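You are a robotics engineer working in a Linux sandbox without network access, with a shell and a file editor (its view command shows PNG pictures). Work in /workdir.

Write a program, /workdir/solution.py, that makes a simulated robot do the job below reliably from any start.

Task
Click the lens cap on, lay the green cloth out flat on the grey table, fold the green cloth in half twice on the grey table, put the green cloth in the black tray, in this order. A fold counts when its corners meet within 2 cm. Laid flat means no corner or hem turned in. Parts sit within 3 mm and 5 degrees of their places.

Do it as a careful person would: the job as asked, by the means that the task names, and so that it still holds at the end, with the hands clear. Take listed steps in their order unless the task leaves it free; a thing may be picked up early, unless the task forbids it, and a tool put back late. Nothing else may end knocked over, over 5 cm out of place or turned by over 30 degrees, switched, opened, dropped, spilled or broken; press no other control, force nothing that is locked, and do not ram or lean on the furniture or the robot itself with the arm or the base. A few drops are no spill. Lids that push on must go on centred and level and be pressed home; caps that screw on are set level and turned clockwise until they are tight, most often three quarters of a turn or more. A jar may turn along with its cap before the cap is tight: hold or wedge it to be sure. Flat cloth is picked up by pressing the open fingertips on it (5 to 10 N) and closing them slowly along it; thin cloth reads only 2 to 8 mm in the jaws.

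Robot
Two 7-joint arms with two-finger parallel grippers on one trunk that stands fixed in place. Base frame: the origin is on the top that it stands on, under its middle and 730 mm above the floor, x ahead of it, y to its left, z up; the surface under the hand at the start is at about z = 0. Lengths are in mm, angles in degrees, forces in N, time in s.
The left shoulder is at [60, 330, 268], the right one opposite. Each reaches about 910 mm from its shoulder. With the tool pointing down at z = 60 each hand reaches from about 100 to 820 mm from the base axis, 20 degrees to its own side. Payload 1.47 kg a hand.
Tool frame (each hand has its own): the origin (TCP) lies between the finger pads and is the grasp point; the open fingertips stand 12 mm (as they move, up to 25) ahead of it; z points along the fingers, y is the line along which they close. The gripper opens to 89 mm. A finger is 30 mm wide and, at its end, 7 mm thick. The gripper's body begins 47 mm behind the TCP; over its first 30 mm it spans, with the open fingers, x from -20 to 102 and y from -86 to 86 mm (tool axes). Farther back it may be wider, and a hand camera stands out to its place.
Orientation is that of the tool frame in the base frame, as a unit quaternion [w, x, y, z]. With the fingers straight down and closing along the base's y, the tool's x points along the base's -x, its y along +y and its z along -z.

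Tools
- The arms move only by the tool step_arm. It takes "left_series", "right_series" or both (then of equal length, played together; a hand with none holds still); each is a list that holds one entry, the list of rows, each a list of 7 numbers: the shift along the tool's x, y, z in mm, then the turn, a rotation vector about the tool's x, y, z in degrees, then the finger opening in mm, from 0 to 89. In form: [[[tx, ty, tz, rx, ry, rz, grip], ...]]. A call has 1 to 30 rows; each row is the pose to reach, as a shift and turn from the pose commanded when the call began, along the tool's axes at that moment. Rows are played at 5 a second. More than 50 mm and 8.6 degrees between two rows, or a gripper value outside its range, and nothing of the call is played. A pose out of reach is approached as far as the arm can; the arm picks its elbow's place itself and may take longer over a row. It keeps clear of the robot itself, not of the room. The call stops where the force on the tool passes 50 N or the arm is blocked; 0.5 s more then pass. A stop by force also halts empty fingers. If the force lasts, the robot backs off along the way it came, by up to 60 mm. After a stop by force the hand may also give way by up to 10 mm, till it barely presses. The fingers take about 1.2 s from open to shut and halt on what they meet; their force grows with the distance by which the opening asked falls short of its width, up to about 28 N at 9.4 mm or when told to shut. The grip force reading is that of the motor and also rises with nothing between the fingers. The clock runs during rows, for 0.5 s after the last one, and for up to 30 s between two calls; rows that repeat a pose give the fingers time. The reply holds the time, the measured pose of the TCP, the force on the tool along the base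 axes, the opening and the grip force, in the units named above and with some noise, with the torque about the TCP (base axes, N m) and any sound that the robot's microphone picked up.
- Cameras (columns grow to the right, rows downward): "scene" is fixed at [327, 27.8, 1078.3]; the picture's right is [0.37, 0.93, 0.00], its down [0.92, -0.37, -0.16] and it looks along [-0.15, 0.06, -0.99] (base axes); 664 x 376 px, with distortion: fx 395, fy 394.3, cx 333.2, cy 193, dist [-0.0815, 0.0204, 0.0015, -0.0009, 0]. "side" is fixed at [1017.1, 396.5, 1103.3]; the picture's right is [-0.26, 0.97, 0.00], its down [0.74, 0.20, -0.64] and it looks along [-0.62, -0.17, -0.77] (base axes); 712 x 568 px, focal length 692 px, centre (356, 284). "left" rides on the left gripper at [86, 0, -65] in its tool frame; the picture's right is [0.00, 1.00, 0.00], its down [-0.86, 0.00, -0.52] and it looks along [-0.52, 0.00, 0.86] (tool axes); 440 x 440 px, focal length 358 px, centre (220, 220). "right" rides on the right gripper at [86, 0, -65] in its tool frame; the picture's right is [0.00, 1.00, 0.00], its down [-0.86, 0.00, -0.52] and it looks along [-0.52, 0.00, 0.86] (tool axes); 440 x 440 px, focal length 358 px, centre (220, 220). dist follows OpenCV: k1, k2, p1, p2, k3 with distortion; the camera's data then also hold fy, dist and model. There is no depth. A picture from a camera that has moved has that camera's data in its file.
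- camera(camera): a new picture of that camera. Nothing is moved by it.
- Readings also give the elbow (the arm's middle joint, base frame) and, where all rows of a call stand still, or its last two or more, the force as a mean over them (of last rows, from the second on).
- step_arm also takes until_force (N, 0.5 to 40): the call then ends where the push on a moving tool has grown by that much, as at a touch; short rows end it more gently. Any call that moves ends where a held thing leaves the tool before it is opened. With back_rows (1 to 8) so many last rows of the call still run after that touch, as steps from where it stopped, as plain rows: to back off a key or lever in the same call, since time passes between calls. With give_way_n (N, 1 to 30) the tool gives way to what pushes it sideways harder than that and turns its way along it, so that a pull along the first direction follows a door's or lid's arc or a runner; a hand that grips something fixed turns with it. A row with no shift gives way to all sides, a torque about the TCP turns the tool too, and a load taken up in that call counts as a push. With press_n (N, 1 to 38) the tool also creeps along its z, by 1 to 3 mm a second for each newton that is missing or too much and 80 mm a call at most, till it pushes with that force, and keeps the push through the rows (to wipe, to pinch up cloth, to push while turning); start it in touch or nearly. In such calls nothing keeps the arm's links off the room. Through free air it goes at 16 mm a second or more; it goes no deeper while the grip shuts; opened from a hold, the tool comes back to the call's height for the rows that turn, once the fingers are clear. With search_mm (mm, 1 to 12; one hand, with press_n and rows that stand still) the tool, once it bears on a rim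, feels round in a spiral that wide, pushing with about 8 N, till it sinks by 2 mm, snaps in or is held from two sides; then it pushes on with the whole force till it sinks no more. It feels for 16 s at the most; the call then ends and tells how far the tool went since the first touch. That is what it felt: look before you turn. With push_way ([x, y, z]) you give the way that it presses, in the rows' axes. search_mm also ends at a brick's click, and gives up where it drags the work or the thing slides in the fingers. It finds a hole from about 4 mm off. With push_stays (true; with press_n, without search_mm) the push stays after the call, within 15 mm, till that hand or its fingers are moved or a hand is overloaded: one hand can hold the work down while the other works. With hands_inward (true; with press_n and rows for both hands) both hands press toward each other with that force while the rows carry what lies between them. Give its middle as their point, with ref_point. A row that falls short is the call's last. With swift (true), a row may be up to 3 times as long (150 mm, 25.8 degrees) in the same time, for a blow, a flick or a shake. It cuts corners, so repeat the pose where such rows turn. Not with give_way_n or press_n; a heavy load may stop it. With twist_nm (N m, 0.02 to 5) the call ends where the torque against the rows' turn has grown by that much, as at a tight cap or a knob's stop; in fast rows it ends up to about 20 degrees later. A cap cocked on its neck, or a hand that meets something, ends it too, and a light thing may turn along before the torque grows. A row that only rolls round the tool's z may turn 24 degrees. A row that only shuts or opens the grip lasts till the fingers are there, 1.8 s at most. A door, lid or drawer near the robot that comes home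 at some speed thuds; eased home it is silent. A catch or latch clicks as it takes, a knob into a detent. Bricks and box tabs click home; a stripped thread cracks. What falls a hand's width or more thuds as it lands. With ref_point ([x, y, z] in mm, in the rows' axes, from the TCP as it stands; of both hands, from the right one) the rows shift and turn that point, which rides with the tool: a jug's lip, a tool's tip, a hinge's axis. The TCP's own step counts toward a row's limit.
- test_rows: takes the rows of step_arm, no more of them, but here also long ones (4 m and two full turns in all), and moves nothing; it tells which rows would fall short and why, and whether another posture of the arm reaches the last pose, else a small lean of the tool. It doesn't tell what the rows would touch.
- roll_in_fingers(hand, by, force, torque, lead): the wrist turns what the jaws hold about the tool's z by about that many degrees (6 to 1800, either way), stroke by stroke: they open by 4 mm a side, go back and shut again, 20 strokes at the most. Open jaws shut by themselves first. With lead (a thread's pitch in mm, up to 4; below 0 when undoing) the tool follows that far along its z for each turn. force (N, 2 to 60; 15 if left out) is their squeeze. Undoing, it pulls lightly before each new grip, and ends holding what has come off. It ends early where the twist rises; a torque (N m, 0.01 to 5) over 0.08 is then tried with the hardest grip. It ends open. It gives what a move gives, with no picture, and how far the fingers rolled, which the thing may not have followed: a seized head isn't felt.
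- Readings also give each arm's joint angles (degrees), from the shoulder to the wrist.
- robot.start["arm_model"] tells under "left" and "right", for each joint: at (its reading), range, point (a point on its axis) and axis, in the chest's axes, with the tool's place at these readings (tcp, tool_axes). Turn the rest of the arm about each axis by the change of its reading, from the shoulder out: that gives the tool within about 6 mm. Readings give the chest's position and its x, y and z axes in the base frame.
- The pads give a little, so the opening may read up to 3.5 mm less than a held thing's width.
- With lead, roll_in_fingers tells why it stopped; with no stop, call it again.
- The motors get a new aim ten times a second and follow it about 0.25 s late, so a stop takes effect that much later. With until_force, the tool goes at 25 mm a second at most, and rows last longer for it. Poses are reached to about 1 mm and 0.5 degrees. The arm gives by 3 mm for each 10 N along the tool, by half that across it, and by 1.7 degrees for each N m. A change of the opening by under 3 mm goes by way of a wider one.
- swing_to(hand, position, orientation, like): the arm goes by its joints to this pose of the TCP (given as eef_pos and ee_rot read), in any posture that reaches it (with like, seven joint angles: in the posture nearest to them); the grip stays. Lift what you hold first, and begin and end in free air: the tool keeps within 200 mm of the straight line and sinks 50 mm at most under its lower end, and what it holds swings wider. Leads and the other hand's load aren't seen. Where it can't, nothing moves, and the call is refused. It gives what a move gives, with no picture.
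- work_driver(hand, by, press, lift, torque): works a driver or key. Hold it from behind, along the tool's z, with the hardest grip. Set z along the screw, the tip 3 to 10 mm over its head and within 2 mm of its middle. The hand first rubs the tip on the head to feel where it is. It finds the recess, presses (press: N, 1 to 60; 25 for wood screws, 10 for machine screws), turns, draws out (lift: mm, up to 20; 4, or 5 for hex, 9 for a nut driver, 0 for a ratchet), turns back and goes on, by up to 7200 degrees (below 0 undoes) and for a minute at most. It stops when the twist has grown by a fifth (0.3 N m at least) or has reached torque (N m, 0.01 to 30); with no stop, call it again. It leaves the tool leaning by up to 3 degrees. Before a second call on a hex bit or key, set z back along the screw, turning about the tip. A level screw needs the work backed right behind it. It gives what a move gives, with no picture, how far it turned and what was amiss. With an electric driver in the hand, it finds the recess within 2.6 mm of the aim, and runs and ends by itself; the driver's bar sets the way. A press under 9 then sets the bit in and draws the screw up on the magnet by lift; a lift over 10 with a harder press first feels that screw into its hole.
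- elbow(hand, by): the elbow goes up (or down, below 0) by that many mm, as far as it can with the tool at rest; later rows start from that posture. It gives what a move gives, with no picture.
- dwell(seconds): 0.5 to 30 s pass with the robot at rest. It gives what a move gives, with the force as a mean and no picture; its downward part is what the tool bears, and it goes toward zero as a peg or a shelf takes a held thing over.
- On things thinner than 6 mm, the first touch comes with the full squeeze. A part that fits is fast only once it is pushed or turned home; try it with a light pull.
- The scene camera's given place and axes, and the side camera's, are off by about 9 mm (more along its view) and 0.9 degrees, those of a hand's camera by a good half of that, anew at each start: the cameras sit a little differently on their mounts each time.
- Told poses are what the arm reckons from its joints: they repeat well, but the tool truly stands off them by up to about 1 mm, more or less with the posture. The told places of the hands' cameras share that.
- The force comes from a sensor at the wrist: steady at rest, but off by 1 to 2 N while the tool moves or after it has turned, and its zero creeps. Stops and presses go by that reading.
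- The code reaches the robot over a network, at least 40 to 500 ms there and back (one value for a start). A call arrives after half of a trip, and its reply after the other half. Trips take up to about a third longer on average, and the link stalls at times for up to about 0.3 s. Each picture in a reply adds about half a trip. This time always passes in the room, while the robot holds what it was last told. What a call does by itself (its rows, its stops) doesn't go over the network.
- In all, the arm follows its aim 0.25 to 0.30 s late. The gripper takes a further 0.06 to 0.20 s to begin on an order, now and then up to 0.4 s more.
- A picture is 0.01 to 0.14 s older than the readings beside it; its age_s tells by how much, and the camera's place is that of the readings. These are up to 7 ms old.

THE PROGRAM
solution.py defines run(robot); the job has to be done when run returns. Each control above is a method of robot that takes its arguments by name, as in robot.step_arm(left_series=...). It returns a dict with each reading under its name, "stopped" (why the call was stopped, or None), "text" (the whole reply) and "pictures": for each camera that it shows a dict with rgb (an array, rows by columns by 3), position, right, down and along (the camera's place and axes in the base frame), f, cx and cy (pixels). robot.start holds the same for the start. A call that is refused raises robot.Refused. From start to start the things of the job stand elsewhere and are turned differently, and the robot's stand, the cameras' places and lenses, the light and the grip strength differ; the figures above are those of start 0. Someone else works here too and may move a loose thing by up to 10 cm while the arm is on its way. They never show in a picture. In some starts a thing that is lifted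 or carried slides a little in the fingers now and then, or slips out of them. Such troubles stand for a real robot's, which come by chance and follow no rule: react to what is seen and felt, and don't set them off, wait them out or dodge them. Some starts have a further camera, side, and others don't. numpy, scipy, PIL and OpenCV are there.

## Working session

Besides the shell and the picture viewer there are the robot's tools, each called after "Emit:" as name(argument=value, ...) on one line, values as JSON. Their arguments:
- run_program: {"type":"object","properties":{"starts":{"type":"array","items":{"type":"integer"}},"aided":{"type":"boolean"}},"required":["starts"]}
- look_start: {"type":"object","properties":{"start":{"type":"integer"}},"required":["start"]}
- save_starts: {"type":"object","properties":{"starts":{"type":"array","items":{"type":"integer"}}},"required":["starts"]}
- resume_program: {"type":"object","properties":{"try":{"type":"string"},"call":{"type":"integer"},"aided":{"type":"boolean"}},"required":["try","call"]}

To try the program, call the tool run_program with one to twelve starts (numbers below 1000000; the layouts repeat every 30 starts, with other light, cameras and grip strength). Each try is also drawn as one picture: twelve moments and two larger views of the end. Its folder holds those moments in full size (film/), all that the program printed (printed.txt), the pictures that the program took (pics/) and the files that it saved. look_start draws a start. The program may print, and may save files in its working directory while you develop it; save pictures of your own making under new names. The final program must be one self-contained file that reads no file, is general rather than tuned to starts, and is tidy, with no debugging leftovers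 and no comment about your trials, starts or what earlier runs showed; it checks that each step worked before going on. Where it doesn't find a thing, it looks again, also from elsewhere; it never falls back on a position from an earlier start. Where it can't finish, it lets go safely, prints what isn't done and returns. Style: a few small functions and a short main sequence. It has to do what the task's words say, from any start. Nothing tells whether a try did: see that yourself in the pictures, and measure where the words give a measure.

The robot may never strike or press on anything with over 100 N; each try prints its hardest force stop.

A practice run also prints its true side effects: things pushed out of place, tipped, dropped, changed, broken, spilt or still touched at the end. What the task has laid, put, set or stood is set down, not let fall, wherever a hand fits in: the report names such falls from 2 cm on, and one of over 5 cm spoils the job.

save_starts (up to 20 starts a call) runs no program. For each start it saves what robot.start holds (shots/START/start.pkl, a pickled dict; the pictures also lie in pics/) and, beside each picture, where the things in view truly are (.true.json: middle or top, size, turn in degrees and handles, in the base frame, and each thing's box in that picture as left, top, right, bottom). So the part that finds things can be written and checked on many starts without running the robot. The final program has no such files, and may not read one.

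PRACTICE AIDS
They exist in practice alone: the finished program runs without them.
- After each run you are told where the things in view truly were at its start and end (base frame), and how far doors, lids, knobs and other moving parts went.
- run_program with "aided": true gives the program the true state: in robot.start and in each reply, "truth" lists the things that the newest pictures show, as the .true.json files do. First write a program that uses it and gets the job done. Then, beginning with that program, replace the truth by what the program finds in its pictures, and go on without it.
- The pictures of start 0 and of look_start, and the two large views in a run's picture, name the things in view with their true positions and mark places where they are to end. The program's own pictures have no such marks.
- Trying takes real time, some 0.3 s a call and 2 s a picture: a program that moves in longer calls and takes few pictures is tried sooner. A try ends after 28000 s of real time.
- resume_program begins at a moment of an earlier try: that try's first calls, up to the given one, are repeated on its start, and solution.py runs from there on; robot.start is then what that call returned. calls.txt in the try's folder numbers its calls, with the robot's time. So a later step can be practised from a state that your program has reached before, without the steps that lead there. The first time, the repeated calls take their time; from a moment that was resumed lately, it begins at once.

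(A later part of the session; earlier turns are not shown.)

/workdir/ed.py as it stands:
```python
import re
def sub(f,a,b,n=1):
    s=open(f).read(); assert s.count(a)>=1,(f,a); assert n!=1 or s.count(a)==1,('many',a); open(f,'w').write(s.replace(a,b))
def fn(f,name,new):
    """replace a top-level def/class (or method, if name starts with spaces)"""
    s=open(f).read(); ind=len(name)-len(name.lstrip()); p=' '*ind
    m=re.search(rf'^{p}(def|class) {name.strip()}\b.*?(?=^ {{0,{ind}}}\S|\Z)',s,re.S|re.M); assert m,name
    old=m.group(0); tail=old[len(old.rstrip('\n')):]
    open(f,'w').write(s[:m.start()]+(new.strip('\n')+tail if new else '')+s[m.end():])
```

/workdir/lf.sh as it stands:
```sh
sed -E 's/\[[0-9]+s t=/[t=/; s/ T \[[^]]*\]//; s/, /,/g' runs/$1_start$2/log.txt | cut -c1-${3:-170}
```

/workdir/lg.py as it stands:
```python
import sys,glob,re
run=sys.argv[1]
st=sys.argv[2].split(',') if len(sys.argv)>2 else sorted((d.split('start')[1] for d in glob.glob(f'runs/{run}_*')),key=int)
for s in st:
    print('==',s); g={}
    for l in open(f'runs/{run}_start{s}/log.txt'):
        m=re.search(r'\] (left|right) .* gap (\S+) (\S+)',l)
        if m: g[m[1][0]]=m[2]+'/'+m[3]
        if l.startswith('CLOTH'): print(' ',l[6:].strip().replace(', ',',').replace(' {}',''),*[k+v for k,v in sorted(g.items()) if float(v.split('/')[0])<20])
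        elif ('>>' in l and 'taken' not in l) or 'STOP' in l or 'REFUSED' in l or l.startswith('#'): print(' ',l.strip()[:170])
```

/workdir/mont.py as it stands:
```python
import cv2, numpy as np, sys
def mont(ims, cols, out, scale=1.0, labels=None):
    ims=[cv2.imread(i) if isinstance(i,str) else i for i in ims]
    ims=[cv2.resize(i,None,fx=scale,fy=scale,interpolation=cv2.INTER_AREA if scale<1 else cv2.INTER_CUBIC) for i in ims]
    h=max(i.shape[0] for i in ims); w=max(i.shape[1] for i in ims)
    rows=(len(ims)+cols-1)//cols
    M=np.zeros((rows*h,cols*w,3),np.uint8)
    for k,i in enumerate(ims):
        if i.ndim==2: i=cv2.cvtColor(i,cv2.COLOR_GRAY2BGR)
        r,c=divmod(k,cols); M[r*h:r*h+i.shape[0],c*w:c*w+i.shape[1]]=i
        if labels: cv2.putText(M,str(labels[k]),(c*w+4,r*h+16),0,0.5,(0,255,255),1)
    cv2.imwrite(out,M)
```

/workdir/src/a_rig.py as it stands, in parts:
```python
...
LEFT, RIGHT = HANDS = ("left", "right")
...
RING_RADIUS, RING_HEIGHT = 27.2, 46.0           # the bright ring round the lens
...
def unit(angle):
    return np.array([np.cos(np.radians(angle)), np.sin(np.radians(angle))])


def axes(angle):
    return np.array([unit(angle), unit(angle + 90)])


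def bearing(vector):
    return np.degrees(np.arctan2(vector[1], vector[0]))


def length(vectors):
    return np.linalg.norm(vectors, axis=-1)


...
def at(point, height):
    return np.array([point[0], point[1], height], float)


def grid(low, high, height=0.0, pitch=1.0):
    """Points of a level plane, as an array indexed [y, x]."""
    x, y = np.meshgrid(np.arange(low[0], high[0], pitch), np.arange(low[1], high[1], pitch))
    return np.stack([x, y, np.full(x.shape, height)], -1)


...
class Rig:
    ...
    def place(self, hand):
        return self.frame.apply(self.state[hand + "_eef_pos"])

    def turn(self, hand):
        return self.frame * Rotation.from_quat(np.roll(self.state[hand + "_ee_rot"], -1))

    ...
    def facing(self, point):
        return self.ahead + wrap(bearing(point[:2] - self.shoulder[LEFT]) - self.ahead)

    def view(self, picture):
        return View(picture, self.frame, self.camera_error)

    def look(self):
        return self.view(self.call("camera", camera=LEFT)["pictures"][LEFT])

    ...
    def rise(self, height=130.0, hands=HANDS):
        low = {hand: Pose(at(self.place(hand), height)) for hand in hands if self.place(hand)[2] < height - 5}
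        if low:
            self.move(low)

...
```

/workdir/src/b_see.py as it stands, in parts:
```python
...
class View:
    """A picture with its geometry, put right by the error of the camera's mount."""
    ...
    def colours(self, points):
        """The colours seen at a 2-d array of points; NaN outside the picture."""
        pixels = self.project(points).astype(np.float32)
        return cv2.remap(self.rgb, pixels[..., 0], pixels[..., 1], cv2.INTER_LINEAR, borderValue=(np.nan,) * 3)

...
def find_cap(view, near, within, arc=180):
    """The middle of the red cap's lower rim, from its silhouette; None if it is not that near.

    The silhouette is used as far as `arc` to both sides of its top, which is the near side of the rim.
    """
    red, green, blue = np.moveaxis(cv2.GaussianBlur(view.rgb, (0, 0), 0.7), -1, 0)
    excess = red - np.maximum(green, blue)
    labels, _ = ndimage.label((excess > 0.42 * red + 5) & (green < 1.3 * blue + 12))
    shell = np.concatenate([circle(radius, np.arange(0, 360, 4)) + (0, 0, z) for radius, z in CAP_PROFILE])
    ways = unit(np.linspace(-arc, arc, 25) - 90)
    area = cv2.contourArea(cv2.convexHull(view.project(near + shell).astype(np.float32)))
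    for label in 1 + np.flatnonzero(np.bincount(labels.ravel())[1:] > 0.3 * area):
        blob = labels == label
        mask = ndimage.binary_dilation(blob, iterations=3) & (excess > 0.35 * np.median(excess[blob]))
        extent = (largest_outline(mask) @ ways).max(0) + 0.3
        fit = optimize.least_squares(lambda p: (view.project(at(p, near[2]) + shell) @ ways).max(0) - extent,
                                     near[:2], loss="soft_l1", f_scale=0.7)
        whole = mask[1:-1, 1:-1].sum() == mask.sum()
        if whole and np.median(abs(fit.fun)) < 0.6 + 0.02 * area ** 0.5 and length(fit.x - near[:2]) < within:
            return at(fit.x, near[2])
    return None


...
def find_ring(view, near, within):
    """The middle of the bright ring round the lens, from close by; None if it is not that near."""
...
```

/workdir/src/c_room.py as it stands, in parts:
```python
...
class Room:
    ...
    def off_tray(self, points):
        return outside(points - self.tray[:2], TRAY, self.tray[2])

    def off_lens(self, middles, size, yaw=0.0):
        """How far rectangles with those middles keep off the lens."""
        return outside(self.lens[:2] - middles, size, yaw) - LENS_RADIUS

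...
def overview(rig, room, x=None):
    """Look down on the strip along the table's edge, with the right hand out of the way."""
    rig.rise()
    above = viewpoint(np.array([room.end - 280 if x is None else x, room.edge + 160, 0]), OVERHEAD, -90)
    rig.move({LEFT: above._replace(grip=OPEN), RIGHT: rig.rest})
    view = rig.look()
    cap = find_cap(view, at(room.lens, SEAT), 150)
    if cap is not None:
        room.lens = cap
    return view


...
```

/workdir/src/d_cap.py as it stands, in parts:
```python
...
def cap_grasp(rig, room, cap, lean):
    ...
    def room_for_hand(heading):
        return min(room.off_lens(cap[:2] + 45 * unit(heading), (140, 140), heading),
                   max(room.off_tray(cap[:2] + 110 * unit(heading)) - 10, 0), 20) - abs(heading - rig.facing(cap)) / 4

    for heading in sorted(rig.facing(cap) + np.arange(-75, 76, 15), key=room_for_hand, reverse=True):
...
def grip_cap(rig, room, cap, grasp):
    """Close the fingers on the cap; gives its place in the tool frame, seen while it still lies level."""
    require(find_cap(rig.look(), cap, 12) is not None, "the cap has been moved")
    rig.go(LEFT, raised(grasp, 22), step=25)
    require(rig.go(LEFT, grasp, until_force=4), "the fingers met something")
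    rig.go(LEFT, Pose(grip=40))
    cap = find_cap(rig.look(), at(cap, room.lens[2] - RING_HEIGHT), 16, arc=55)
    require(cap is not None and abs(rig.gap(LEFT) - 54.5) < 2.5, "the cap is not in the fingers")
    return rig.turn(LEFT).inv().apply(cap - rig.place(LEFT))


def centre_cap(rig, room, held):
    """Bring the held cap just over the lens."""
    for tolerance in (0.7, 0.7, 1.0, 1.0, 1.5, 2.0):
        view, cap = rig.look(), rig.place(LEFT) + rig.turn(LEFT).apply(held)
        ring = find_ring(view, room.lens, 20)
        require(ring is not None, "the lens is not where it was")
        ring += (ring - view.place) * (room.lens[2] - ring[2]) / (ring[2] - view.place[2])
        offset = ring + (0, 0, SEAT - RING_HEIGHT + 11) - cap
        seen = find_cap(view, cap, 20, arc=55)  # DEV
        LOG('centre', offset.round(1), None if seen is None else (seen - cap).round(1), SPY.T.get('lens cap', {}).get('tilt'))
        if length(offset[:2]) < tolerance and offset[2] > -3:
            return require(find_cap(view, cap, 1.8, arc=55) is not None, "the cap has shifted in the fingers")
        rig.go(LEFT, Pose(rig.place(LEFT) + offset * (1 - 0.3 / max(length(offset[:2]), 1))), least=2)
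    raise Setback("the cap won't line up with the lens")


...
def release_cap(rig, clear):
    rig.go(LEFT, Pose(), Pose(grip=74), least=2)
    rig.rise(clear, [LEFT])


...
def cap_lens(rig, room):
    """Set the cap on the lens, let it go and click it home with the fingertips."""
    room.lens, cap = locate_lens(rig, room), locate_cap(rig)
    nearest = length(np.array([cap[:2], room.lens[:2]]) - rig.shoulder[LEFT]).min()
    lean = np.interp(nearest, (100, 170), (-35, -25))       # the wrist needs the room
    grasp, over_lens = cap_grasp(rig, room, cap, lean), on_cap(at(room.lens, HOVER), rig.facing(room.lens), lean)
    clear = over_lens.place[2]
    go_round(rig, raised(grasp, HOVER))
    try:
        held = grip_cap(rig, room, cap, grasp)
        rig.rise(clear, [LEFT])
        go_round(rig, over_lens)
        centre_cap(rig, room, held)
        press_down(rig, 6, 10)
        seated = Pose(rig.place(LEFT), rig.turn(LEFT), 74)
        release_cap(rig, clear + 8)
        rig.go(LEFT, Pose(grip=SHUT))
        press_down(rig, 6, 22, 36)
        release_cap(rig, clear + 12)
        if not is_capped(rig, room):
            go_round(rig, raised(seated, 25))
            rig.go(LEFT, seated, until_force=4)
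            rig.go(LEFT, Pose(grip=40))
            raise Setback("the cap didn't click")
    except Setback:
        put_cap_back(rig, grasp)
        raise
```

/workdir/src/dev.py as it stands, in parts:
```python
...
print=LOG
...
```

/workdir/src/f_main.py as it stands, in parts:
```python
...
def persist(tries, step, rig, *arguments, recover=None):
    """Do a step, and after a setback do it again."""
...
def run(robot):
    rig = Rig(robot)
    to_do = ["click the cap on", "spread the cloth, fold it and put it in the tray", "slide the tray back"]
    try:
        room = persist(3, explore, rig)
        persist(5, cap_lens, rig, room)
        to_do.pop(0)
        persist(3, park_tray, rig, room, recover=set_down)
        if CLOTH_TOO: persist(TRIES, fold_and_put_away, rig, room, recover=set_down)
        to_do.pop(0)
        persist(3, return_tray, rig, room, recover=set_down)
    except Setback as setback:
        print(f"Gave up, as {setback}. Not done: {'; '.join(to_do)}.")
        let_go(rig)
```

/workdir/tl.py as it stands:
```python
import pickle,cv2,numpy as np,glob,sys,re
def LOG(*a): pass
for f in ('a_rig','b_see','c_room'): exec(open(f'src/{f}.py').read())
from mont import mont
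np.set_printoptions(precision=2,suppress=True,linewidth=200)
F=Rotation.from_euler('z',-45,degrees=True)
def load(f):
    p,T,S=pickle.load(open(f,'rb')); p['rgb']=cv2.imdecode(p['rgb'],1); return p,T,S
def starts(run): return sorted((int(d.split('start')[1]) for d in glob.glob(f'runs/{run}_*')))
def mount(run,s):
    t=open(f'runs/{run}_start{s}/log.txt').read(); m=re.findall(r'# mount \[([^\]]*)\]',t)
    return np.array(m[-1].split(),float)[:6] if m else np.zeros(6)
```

View /workdir/v/a.png

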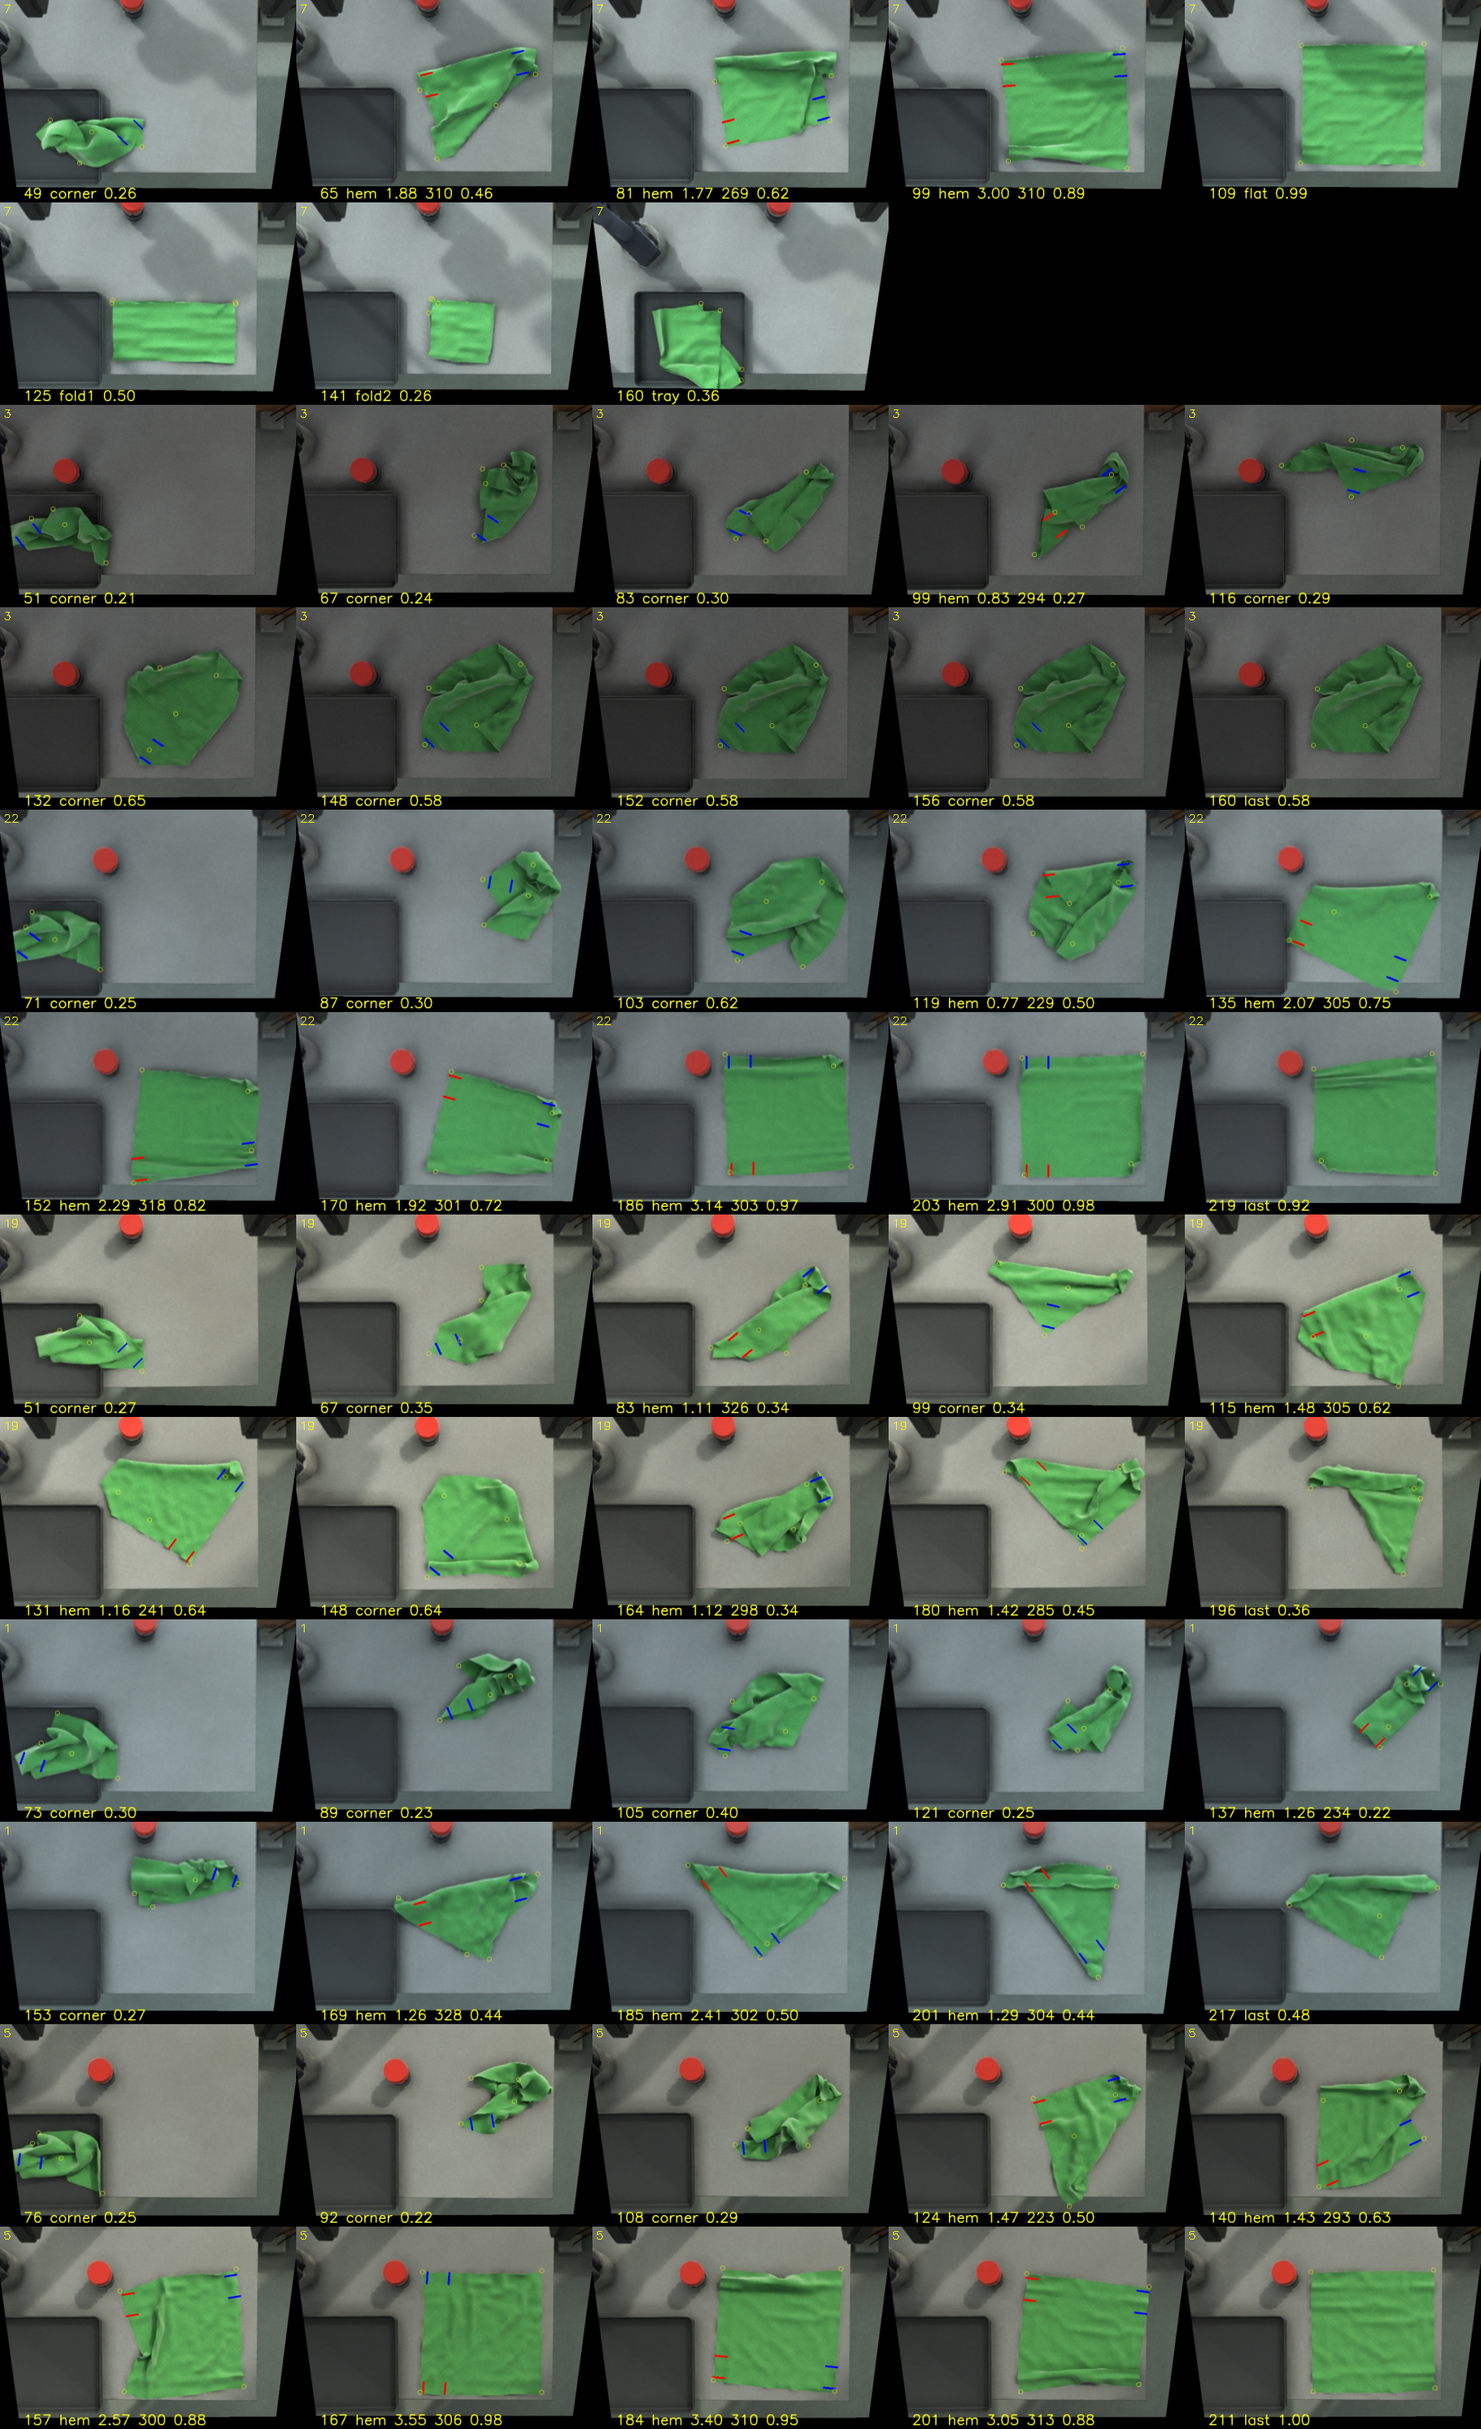

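```bash
cd /workdir; python3 lg.py 016 | grep -v "every row\|# lens\|# mount\|# table\|# tray" | cut -c1-100; grep -h "capped" runs/016_*/log.txt | grep -o "'lens cap', 'centre': [^]]*\].\{0,80\}" | sed 's/.size.: [^]]*\]//'; bash lf.sh 016 23 150 | tail -n 16
```

```text
== 7
  # centre [-0.2 -5.3 -5.9] None 0
  # centre [ 0.2  0.2 -0.7] [-0.3 -0.2  0. ] 0
  33  >> heard: snap
  # capped [341.46224966  92.03805744  45.94635111] [341.1391621   92.07194764  39.94635111] {'name'
== 8
  # centre [-0.3 -0.9 -7.2] [0.4 0.2 0. ] 1
  # centre [ 0.2 -0.5 -2.7] [0.1 0.1 0. ] 1
  33  >> heard: snap
  # capped [437.23678071  70.77848746  50.50771012] [436.78986035  70.94807283  44.50771012] {'name'
== 9
  28  >> stopped in row 12 (left hand): the held thing left the tool; the commanded pose is now the 
  # Trying again: the left hand is held up
  # centre [-1.3 -0.1 -7.1] None 1
  # centre [ 0.3 -0.3 -1.3] [-1.  -0.2  0. ] 1
  51  >> heard: snap
  # capped [270.87866378  56.72126892  50.30307956] [270.84454079  57.16740688  44.30307956] {'name'
== 10
  # centre [ 1.1 -0.2 -7.1] [ 1.2 -0.1  0. ] 1
  # centre [ 1.1 -0.5 -2.3] [ 1.6 -0.6  0. ] 1
  # centre [ 0.4 -0.1 -0.7] [ 0.8 -0.2  0. ] 1
  35  >> heard: snap
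  # capped [385.70783858  91.87871995  49.01690664] [385.47789709  91.94925597  43.01690664] {'name'
== 12
  # centre [-0.1 -0.6 -6.4] [-0.7  0.1  0. ] 0
  # centre [-0.   0.1 -2.4] [-0.4  0.2  0. ] 0
  33  >> heard: snap
  # capped [265.30788365  -7.71097399  49.63437981] [265.47505407  -7.46911605  43.63437981] {'name'
== 15
  # Trying again: the cap is not in the fingers
  49  >> stopped in row 14 (left hand): the held thing left the tool; the commanded pose is now the 
  # Trying again: the left hand is held up
  # centre [-3.8  1.5 -6.4] [-3.5  0.8  0. ] 0
  # centre [-0.3  0.5 -1. ] [-3.5  1.   0. ] 0
  75  >> stopped in row 2 (left hand): felt
  # Trying again: the cap has shifted in the fingers
  # centre [-2.7  1.9 -6.8] [-1.4  1.4  0. ] 0
  # centre [-1.7  0.8 -1. ] [-3.3  1.1  0. ] 0
  # centre [ 0.9  0.2 -0.7] [-2.5  0.9  0. ] 0
  104  >> stopped in row 2 (left hand): felt
  # Trying again: the cap has shifted in the fingers
  # centre [-3.5  1.9 -5.5] [-3.5  0.4  0. ] 0
  # centre [ 0.6  0.1 -1.1] [-3.1  0.7  0. ] 0
  131  >> stopped in row 2 (left hand): felt
  # Gave up, as the cap has shifted in the fingers. Not done: click the cap on; spread the cloth, fo
== 19
  # centre [ 0.5 -5.2 -7.1] [ 1.4 -3.1  0. ] 1
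  # centre [ 0.4 -0.4 -0.9] [ 2.7 -5.7  0. ] 3
  34  >> stopped in row 2 (left hand): felt
  # Trying again: the cap has shifted in the fingers
  # centre [ 1.5 -4.8 -6.3] [ 1.  -1.4  0. ] 0
  # centre [-0.2  0.1 -0.8] [ 0.3 -1.   0. ] 0
  58  >> heard: snap
  # capped [340.09875893  61.80344327  47.40337716] [339.69084837  61.20285689  41.40337716] {'name'
== 20
  # centre [-3.  -4.4 -5.6] [-1.4  0.6  0. ] 1
  # centre [-0.3 -0.  -1. ] [-1.2  0.4  0. ] 1
  33  >> heard: snap
  # capped [233.46496311  48.52152648  46.93587555] [233.61375644  48.64801297  40.93587555] {'name'
== 21
  # centre [ 0.4 -1.1 -7.8] [-0.7 -0.9  0. ] 0
  # centre [ 0.9  0.2 -2. ] [-0.3 -1.1  0. ] 0
  # centre [-0.6  0.1 -1.2] [-0.4 -1.4  0. ] 0
  35  >> heard: snap
  # capped [437.90124772  58.97918605  49.7919558 ] [437.76621352  59.10691529  43.7919558 ] {'name'
== 23
  # centre [-0.5 -0.6 -7.4] [-0.1 -0.5  0. ] 0
  # centre [-0.1  0.6 -2.9] [ 0.3 -1.3  0. ] 0
  34  >> heard: snap
  # capped [305.50543397  76.32161205  49.86207022] [305.84025679  75.80144087  43.86207022] {'name'
== 26
  # centre [ 0.2 -0.3 -6.6] [ 0.2 -1.   0. ] 0
  # centre [-0.3  0.9 -2. ] [ 0.2 -0.4  0. ] 0
  # centre [-0.3  0.  -0.7] [-0.  -0.7  0. ] 0
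  35  >> heard: snap
  # capped [339.61016444  81.85753218  51.06419799] [339.56295552  82.26637815  45.06419799] {'name'
== 29
  # centre [ 0.6 -0.2 -6. ] [ 0.7 -1.1  0. ] 1
  # centre [ 0.9  1.2 -2.8] [ 0.6 -0.8  0. ] 1
  # centre [ 0.1  0.4 -0.1] [ 0.4 -0.9  0. ] 1
  36  >> heard: snap
  # capped [306.26808266  51.42707465  51.62254829] [306.41616723  51.10782735  45.62254829] {'name'
'lens cap', 'centre': [211.0, 336.0, 60.0], , 'yaw': 87.0, 'tilt': 0, 'foot_top_z': [52.0, 68.0]
'lens cap', 'centre': [195.0, 181.0, 60.0], , 'yaw': -99.0, 'tilt': 0, 'foot_top_z': [52.0, 68.0
'lens cap', 'centre': [195.0, 285.0, 60.0], , 'yaw': -172.0, 'tilt': 0, 'foot_top_z': [52.0, 68.
'lens cap', 'centre': [133.0, 197.0, 60.0], , 'yaw': -35.0, 'tilt': 0, 'foot_top_z': [52.0, 68.0
'lens cap', 'centre': [264.0, 354.0, 60.0], , 'yaw': 68.0, 'tilt': 0, 'foot_top_z': [52.0, 68.0]
'lens cap', 'centre': [160.0, 271.0, 61.0], , 'yaw': -44.0, 'tilt': 0, 'foot_top_z': [53.0, 69.0
'lens cap', 'centre': [179.0, 300.0, 60.0], , 'yaw': 4.0, 'tilt': 0, 'foot_top_z': [52.0, 68.0]}
'lens cap', 'centre': [182.0, 252.0, 61.0], , 'yaw': 27.0, 'tilt': 0, 'foot_top_z': [53.0, 69.0]
'lens cap', 'centre': [173.0, 305.0, 60.0], , 'yaw': -3.0, 'tilt': 0, 'foot_top_z': [52.0, 68.0]
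'lens cap', 'centre': [262.0, 356.0, 60.0], , 'yaw': -76.0, 'tilt': 0, 'foot_top_z': [52.0, 68.0
'lens cap', 'centre': [155.0, 229.0, 60.0], , 'yaw': 54.0, 'tilt': 0, 'foot_top_z': [52.0, 68.0]
31 cam left
# centre [-0.1  0.6 -2.9] [ 0.3 -1.3  0. ] 0
32 [t=43.5] left [306.3,74.7,84.3] F [-0.2,0.8,2.3] gap 54.7 27.8 q [16,-27,15,168,6,71,-6] E [221,262,552] {'press_n': 6}
33 [t=45.1] left [306.2,75.0,79.7] F [-1.2,1.9,7.5] gap 54.7 27.8 q [16,-26,15,168,6,70,-6] E [223,259,553] {'press_n': 10}
34 [t=47.0] left [306.3,75.1,77.8] F [-0.6,0.1,-0.2] gap 74.0 0.1 q [16,-26,15,169,6,70,-6] E [224,257,554] 
34  >> heard: snap
35 [t=47.8] left [306.5,75.0,105.2] F [-0.1,-0.1,-0.5] gap 74.0 0.0 q [17,-32,14,167,6,77,-6] E [212,283,544] 
36 [t=49.6] left [306.6,75.0,105.1] F [-0.4,0.0,-0.4] gap 0.0 22.4 q [17,-32,14,167,6,77,-6] E [212,281,544] 
37 [t=51.2] left [306.3,74.8,98.0] F [-1.2,1.9,7.2] gap 0.0 22.0 q [17,-30,15,167,6,75,-6] E [216,275,547] {'press_n': 6}
38 [t=52.8] left [306.5,74.4,97.9] F [-2.1,5.8,21.7] gap 0.0 21.9 q [17,-30,15,167,6,75,-6] E [216,273,548] {'press_n': 22}
39 [t=54.4] left [306.3,74.0,97.8] F [-0.9,9.0,35.5] gap 0.0 21.8 q [17,-29,15,167,6,75,-6] E [217,271,549] {'press_n': 36}
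40 [t=57.4] left [306.2,74.7,87.8] F [-0.6,0.1,-0.2] gap 73.6 0.1 q [17,-28,15,168,6,72,-6] E [219,267,550] 
41 [t=58.2] left [305.8,75.3,109.1] F [-0.5,0.2,-0.6] gap 73.6 0.0 q [17,-33,14,167,6,78,-6] E [210,286,542] 
42 [t=60.0] left [318.3,30.6,161.4] F [-0.2,0.1,-0.3] gap 73.6 0.1 q [16,-27,14,153,4,86,-5] E [222,260,552] 
43 cam left
# capped [305.50543397  76.32161205  49.86207022] [305.84025679  75.80144087  43.86207022] {'name': 'lens cap','centre': [160.0,271.0,61.0],'size': [5
```

```bash
cd /workdir && cat > t8.py <<'EOF'
from tl import *
for s in (15,21,10):
  for f in sorted(glob.glob(f'runs/016_start{s}/p*_left.pkl')):
    p,T,S=load(f)
    if abs(S['left_finger_gap']-54.7)>1: continue
    v=View(p,F,np.zeros(6)); R=F*Rotation.from_quat(np.roll(S['left_ee_rot'],-1)); P=F.apply(S['left_eef_pos'])
    r,g,b=np.moveaxis(v.rgb,-1,0); m=(r-np.maximum(g,b)>0.42*r+5)&(r>60); m[:235]=0
    ys,xs=np.nonzero(m)
    print(s,f[-12:-9],R.inv().apply(v.place-P),R.inv().apply(v.axes[2])*57.3,np.percentile(xs,[1,99]),np.percentile(ys,1),R.inv().apply(F.apply(T['lens cap']['centre'])-P))
EOF
python3 t8.py
```

```text
15 047 [ 87.09  -0.36 -63.82] [-29.61  -0.    49.06] [141. 306.] 249.0 [ 7.05  0.79 18.31]
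15 067 [ 86.68  -0.72 -63.59] [-29.66   0.08  49.02] [139. 264.] 248.0 [ 8.46  0.84 18.55]
15 070 [ 86.29  -0.3  -63.64] [-29.6    0.12  49.06] [141.  307.4] 241.0 [ 9.12  0.53 18.64]
15 072 [ 86.02   0.31 -63.14] [-29.58   0.01  49.08] [141. 309.] 242.0 [ 8.53  1.28 18.52]
15 094 [ 87.03  -0.57 -63.71] [-29.69   0.11  49.  ] [139. 268.] 248.91 [ 9.11  0.12 17.83]
15 097 [ 85.64  -0.42 -64.3 ] [-29.49   0.04  49.13] [141. 309.] 243.0 [ 9.13  0.59 17.6 ]
15 099 [ 86.77   0.69 -63.74] [-29.6    0.02  49.07] [141. 309.] 243.0 [ 8.95  0.68 17.93]
15 101 [ 86.37   0.21 -63.75] [-29.59   0.03  49.07] [141. 308.] 243.0 [ 8.63  0.7  17.77]
15 123 [ 86.74  -0.81 -63.5 ] [-29.69   0.12  49.01] [139. 268.] 248.0 [ 8.83  0.72 18.22]
15 126 [ 86.37   1.17 -63.89] [-29.63  -0.21  49.04] [140. 308.] 242.0 [ 9.08  0.86 17.51]
15 128 [ 86.33   0.15 -63.24] [-29.56   0.05  49.08] [141. 309.] 242.0 [ 8.79  0.78 18.36]
21 026 [ 87.48   0.08 -64.22] [-29.73   0.08  48.99] [135. 290.] 243.0 [ 4.47 -0.91 19.36]
21 029 [ 86.45   0.74 -63.68] [-29.67  -0.06  49.02] [135. 434.] 242.0 [ 5.22 -0.32 18.69]
21 031 [ 86.54   0.76 -63.85] [-29.7   -0.08  49.01] [135. 434.] 242.0 [ 5.09 -0.55 19.01]
21 033 [ 86.51   0.94 -63.48] [-29.66  -0.06  49.02] [135. 434.] 242.0 [ 5.19 -0.55 19.18]
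10 026 [ 87.01   0.33 -64.57] [-29.5   -0.05  49.12] [160. 323.] 236.0 [ 6.24  0.   19.55]
10 029 [ 87.08  -0.52 -64.26] [-29.55   0.06  49.09] [160. 324.] 236.0 [ 6.31 -0.14 19.65]
10 031 [ 87.31  -0.32 -64.04] [-29.53   0.01  49.1 ] [160. 324.] 236.0 [ 5.96 -0.16 20.06]
10 033 [ 86.98  -0.12 -64.43] [-29.52   0.03  49.12] [160. 324.] 236.0 [ 6.11  0.06 19.3 ]
```

```bash
cd /workdir && python3 - <<'EOF'
from tl import *
ims=[]
for f in ('016_start15/p067','016_start15/p072','016_start15/p070','016_start20/p026','016_start7/p029','016_start20/p031'):
    p,T,S=load(f'runs/{f}_left.pkl'); ims.append(cv2.resize(p['rgb'][190:370,110:340,::-1],None,fx=2.5,fy=2.5))
    print(f,p['rgb'][236:252,220].tolist())
mont(ims,3,'v/a.png',1,['']*6)
EOF
```

```text
016_start15/p067 [[47, 44, 49], [49, 45, 48], [51, 45, 48], [50, 37, 37], [40, 19, 20], [45, 16, 17], [43, 13, 14], [49, 20, 19], [48, 17, 17], [45, 16, 17], [45, 17, 18], [45, 17, 18], [50, 23, 22], [50, 23, 22], [47, 20, 19], [45, 16, 17]]
016_start15/p072 [[9, 3, 1], [13, 4, 4], [23, 5, 2], [51, 19, 16], [72, 31, 28], [76, 25, 23], [81, 22, 20], [88, 26, 24], [90, 28, 27], [85, 24, 26], [84, 21, 22], [87, 25, 23], [92, 27, 28], [98, 30, 29], [93, 28, 23], [91, 26, 20]]
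016_start15/p070 [[32, 3, 6], [36, 4, 8], [39, 2, 3], [61, 19, 18], [79, 26, 26], [88, 27, 29], [91, 28, 28], [93, 29, 26], [93, 29, 27], [91, 27, 25], [95, 30, 29], [99, 30, 27], [99, 30, 27], [98, 27, 25], [100, 28, 28], [101, 27, 27]]
016_start20/p026 [[89, 29, 27], [89, 28, 24], [93, 30, 25], [96, 32, 28], [95, 30, 26], [98, 30, 27], [102, 31, 28], [102, 29, 28], [105, 33, 29], [106, 33, 30], [107, 33, 30], [105, 31, 28], [104, 31, 27], [107, 33, 29], [111, 34, 30], [112, 34, 31]]
016_start7/p029 [[111, 34, 28], [113, 36, 30], [112, 36, 29], [112, 36, 29], [114, 37, 31], [115, 38, 31], [115, 38, 31], [115, 37, 31], [115, 37, 30], [115, 37, 30], [115, 37, 30], [115, 37, 30], [116, 37, 31], [115, 37, 30], [115, 36, 30], [116, 37, 31]]
016_start20/p031 [[118, 32, 27], [118, 32, 27], [118, 32, 28], [116, 31, 27], [119, 33, 28], [119, 34, 29], [118, 32, 28], [119, 33, 28], [121, 35, 30], [120, 34, 31], [121, 35, 31], [120, 33, 29], [119, 32, 28], [119, 33, 28], [121, 34, 30], [123, 36, 31]]
```

View /workdir/v/a.png

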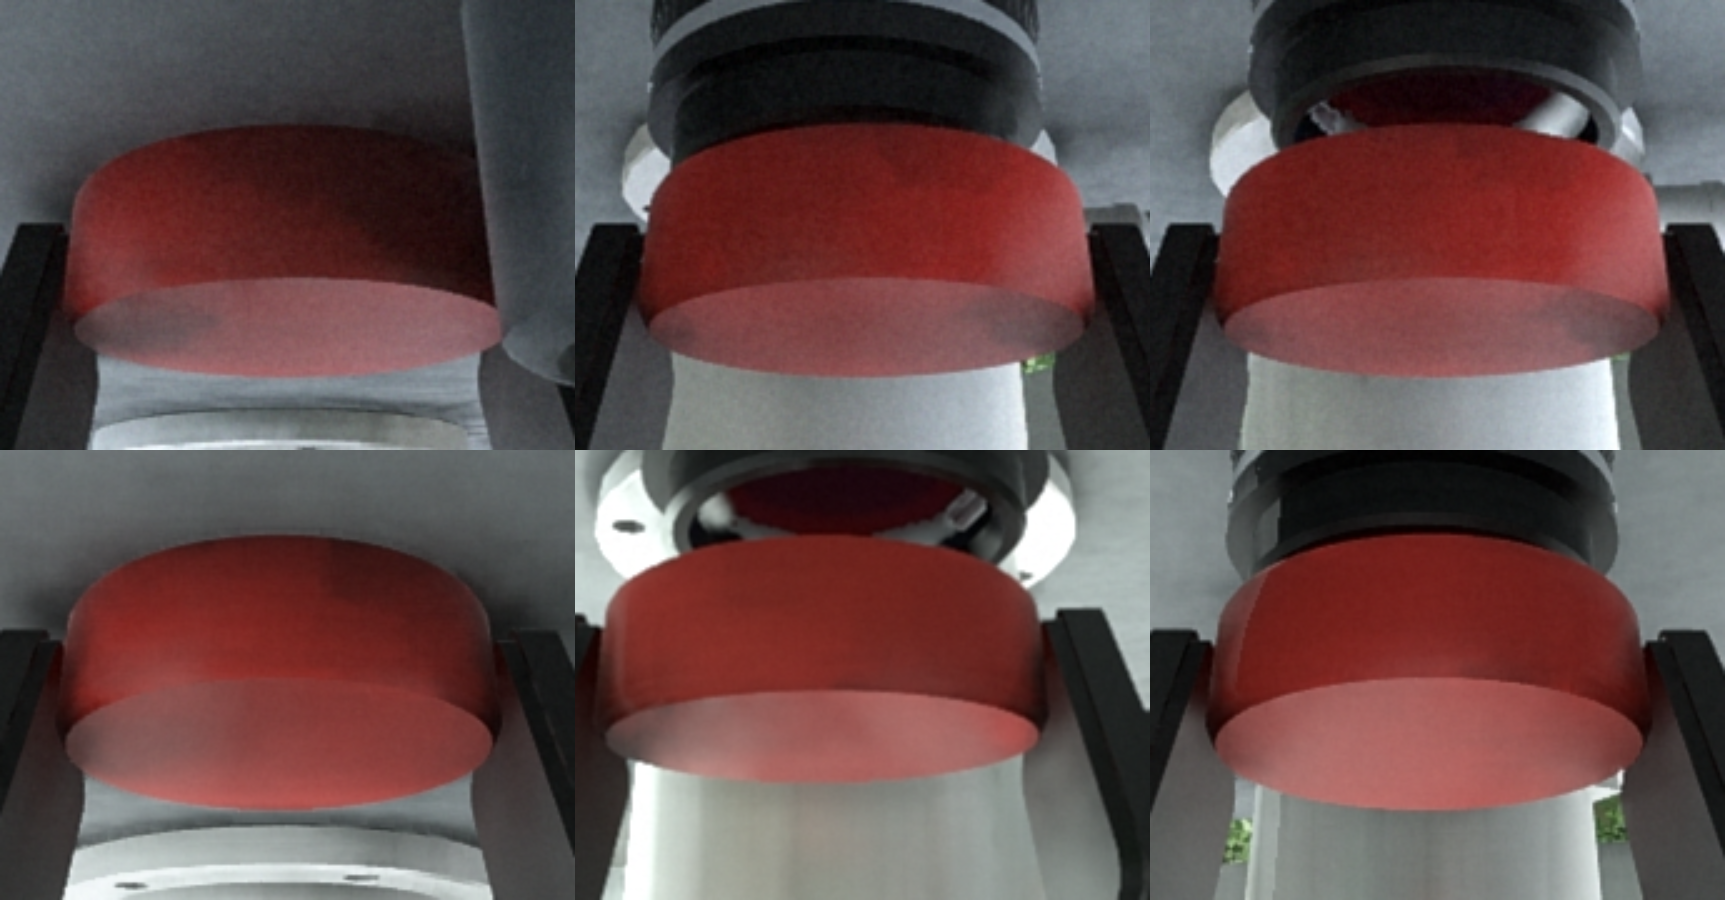

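```bash
cd /workdir && cat > t7.py <<'EOF'
from tl import *
allr=[]
for run in ('015','016'):
  for s in starts(run):
    out=[]; me=mount(run,s); v0=None
    for f in sorted(glob.glob(f'runs/{run}_start{s}/p*_left.pkl')):
        p,T,S=load(f); v=View(p,F,me)
        if abs(S['left_finger_gap']-54.7)>1: continue
        lens=F.apply(T['camera lens']['centre']); cap=F.apply(T['lens cap']['centre'])-(0,0,8)
        if cap[2]<3: v0,cap0=v,cap; continue
        if length(lens[:2]-cap[:2])>8 or T['lens cap']['tilt']>2 or cap[2]>66: continue
        r=find_ring(v,lens,20)
        if r is None: continue
        A=axes(bearing(v.place-lens)); row=[]
        c0=find_cap(v0,at(cap0,r[2]-46),30,55); c0=v.place+(v0.axes@(c0-v0.place))@v.axes
        for c in (c0,find_cap(v,c0,30,55)):
            if c is None: print("None",f,len(row)); c=np.full(3,np.nan)
            e=(r-c)-(at(lens,46)-cap); row+=list(A@e[:2])
        out.append(row+[r[2]])
    if out: print(run,s,len(out),np.nanmean(out,0).round(1)); allr.append(np.nanmean(out,0))
print(np.nanmean(allr,0),np.nanstd(allr,0))
EOF
python3 t7.py | tail -n 1; python3 - <<'EOF'
from ed import *
f='src/b_see.py'
sub(f,"(excess > 0.42 * red + 5) & (green < 1.3 * blue + 12))","(excess > 0.36 * red + 4) & (green < 1.3 * blue + 12))\n    within_edge = excess > np.maximum(0.42 * ndimage.maximum_filter(excess, 7), 7)")
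sub(f,"""        blob = labels == label
        mask = ndimage.binary_dilation(blob, iterations=3) & (excess > 0.35 * np.median(excess[blob]))
""","""        mask = ndimage.binary_dilation(labels == label, iterations=3) & within_edge
""")
EOF
python3 t7.py
```

```text
[ 0.36 -0.45 -0.31  0.07 43.31] [0.56 0.63 0.39 0.36 1.98]
015 1 2 [ 0.   0.5 -0.5  0.6 46.5]
015 3 1 [-0.6 -0.1 -0.8 -0.2 43.9]
015 5 3 [-0.  -0.  -0.2  0.2 42.5]
015 7 1 [-0.2  0.4 -0.3  0.4 39.5]
015 19 2 [ 0.4 -0.3 -0.2 -0.4 41.1]
015 22 1 [ 0.2 -0.5  0.  -0.2 41.2]
015 26 4 [-0.5  0.1 -0.8  0.  44.6]
015 29 2 [-0.3  0.1 -0.4  0.1 46. ]
016 7 1 [ 0.4  0.3  0.5  0.6 39.8]
016 8 1 [-0.1  0.9 -0.4  0.8 44.4]
016 9 1 [ 0.8 -0.3  0.5 -0.2 44.1]
016 10 2 [ 0.1  0.  -0.3 -0.1 42.8]
016 12 1 [-0.6 -0.4 -0.9 -0.5 43.6]
016 15 4 [-0.1 -0.6 -0.6 -0.2 44.4]
016 19 1 [ 0.8 -0.3  0.3 -0.4 41.5]
016 20 1 [ 0.2 -0.  -0.2  0.1 41.3]
016 21 2 [ 1.1 -0.6 -0.7 -0.5 44.1]
016 23 1 [ 0.3 -0.4 -0.3 -0.2 43.7]
016 26 2 [-0.4  0.1 -0.6  0.1 45.3]
016 29 2 [-0.1  0.3 -0.3  0.3 45.8]
[ 0.07 -0.04 -0.31  0.02 43.31] [0.45 0.4  0.39 0.37 1.98]
```

```bash
cd /workdir && python3 - <<'EOF'
from ed import *
f='src/d_cap.py'
sub(f,"gives its place in the tool frame, seen","gives its place in the camera's frame, seen")
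sub(f,"""    cap = find_cap(rig.look(), at(cap, room.lens[2] - RING_HEIGHT), 16, arc=55)
""","""    view = rig.look()
    cap = find_cap(view, at(cap, room.lens[2] - RING_HEIGHT), 16, arc=55)
""")
sub(f,"return rig.turn(LEFT).inv().apply(cap - rig.place(LEFT))","return view.axes @ (cap - view.place)")
sub(f,"""        view, cap = rig.look(), rig.place(LEFT) + rig.turn(LEFT).apply(held)
        ring = find_ring(view, room.lens, 20)
""","""        view = rig.look()
        cap, ring = view.place + held @ view.axes, find_ring(view, room.lens, 20)
""")
sub(f,"find_cap(view, cap, 1.8, arc=55)","find_cap(view, cap, 2.8, arc=55)")
sub(f,"""        release_cap(rig, clear + 12)
""","""        rig.rise(clear + 25, [LEFT])
""")
sub(f,"""        return min(room.off_lens(cap[:2] + 45 * unit(heading), (140, 140), heading),
                   max(room.off_tray(cap[:2] + 110 * unit(heading)) - 10, 0), 20) - abs(heading - rig.facing(cap)) / 4
""","""        fingers_and_camera = cap[:2] + [(0, -46), (0, 46), (110, 0)] @ axes(heading)
        return min(room.off_lens(cap[:2] + 45 * unit(heading), (140, 140), heading),
                   np.clip(room.off_tray(fingers_and_camera).min() - 10, -10, 20)) - abs(heading - rig.facing(cap)) / 4
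""")
sub('src/f_main.py','persist(5, cap_lens','persist(8, cap_lens')
from tl import *
ims=[];lab=[]
for n,c in ((119,(588,-73)),(135,(626,-111)),(152,(633,-91)),(170,(653,-146)),(186,(617,-23)),(203,(617,-276)),(219,(348,-266))):
    p,T,S=load(f'runs/015_start22/p{n:03d}_left.pkl'); v=View(p,F,np.zeros(6)); c=np.array(c)
    im=np.nan_to_num(v.colours(grid(c-70,c+70,10,0.3)))[::-1,:,::-1]; ims.append(np.clip(im*1.4,0,255).astype(np.uint8)); lab.append(str(n))
mont(ims,4,'v/a.png',0.9,lab)
EOF
grep PEEK runs/015_start22/log.txt | cut -c1-140; ls runs/015_start22/pics | tail -n 30 | tr '\n' ' '; ls old ex | head -40
```

```text
PEEK 80 hung ([[281, -279, 359], [316, -344, 330], [313, -368, 182], [286, -243, 221]], 0.09, 412.0)
PEEK 96 hung ([[326, -255, 155], [313, -296, 11], [279, -342, 149], [293, -321, 367]], 0.13, 405.0)
PEEK 112 hung ([[301, -284, 232], [284, -317, 374], [368, -313, 125], [311, -235, 42]], 0.14, 412.0)
PEEK 145 hung ([[368, 23, 28], [631, 49, 67], [642, 24, 233], [332, 7, 262]], 0.1, 295.0)
PEEK 162 hung ([[387, 18, 47], [646, 35, 112], [636, 24, 272], [327, 9, 251]], 0.12, 299.0)
087_left.json 087_left.png 099_side.json 099_side.png 108_left.json 108_left.png 119_side.json 119_side.png 127_left.json 127_left.png 138_side.json 138_side.png 146_left.json 146_left.png 166_left.json 166_left.png 177_side.json 177_side.png 185_left.json 185_left.png 197_side.json 197_side.png 206_left.json 206_left.png 224_left.json 224_left.png 243_left.json 243_left.png 261_left.json 261_left.png ex:
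e1.py
e2.py
e3.py
e4.py
e5.py
e6.py
lib0.py
m7.py
m8.py

old:
src1
```

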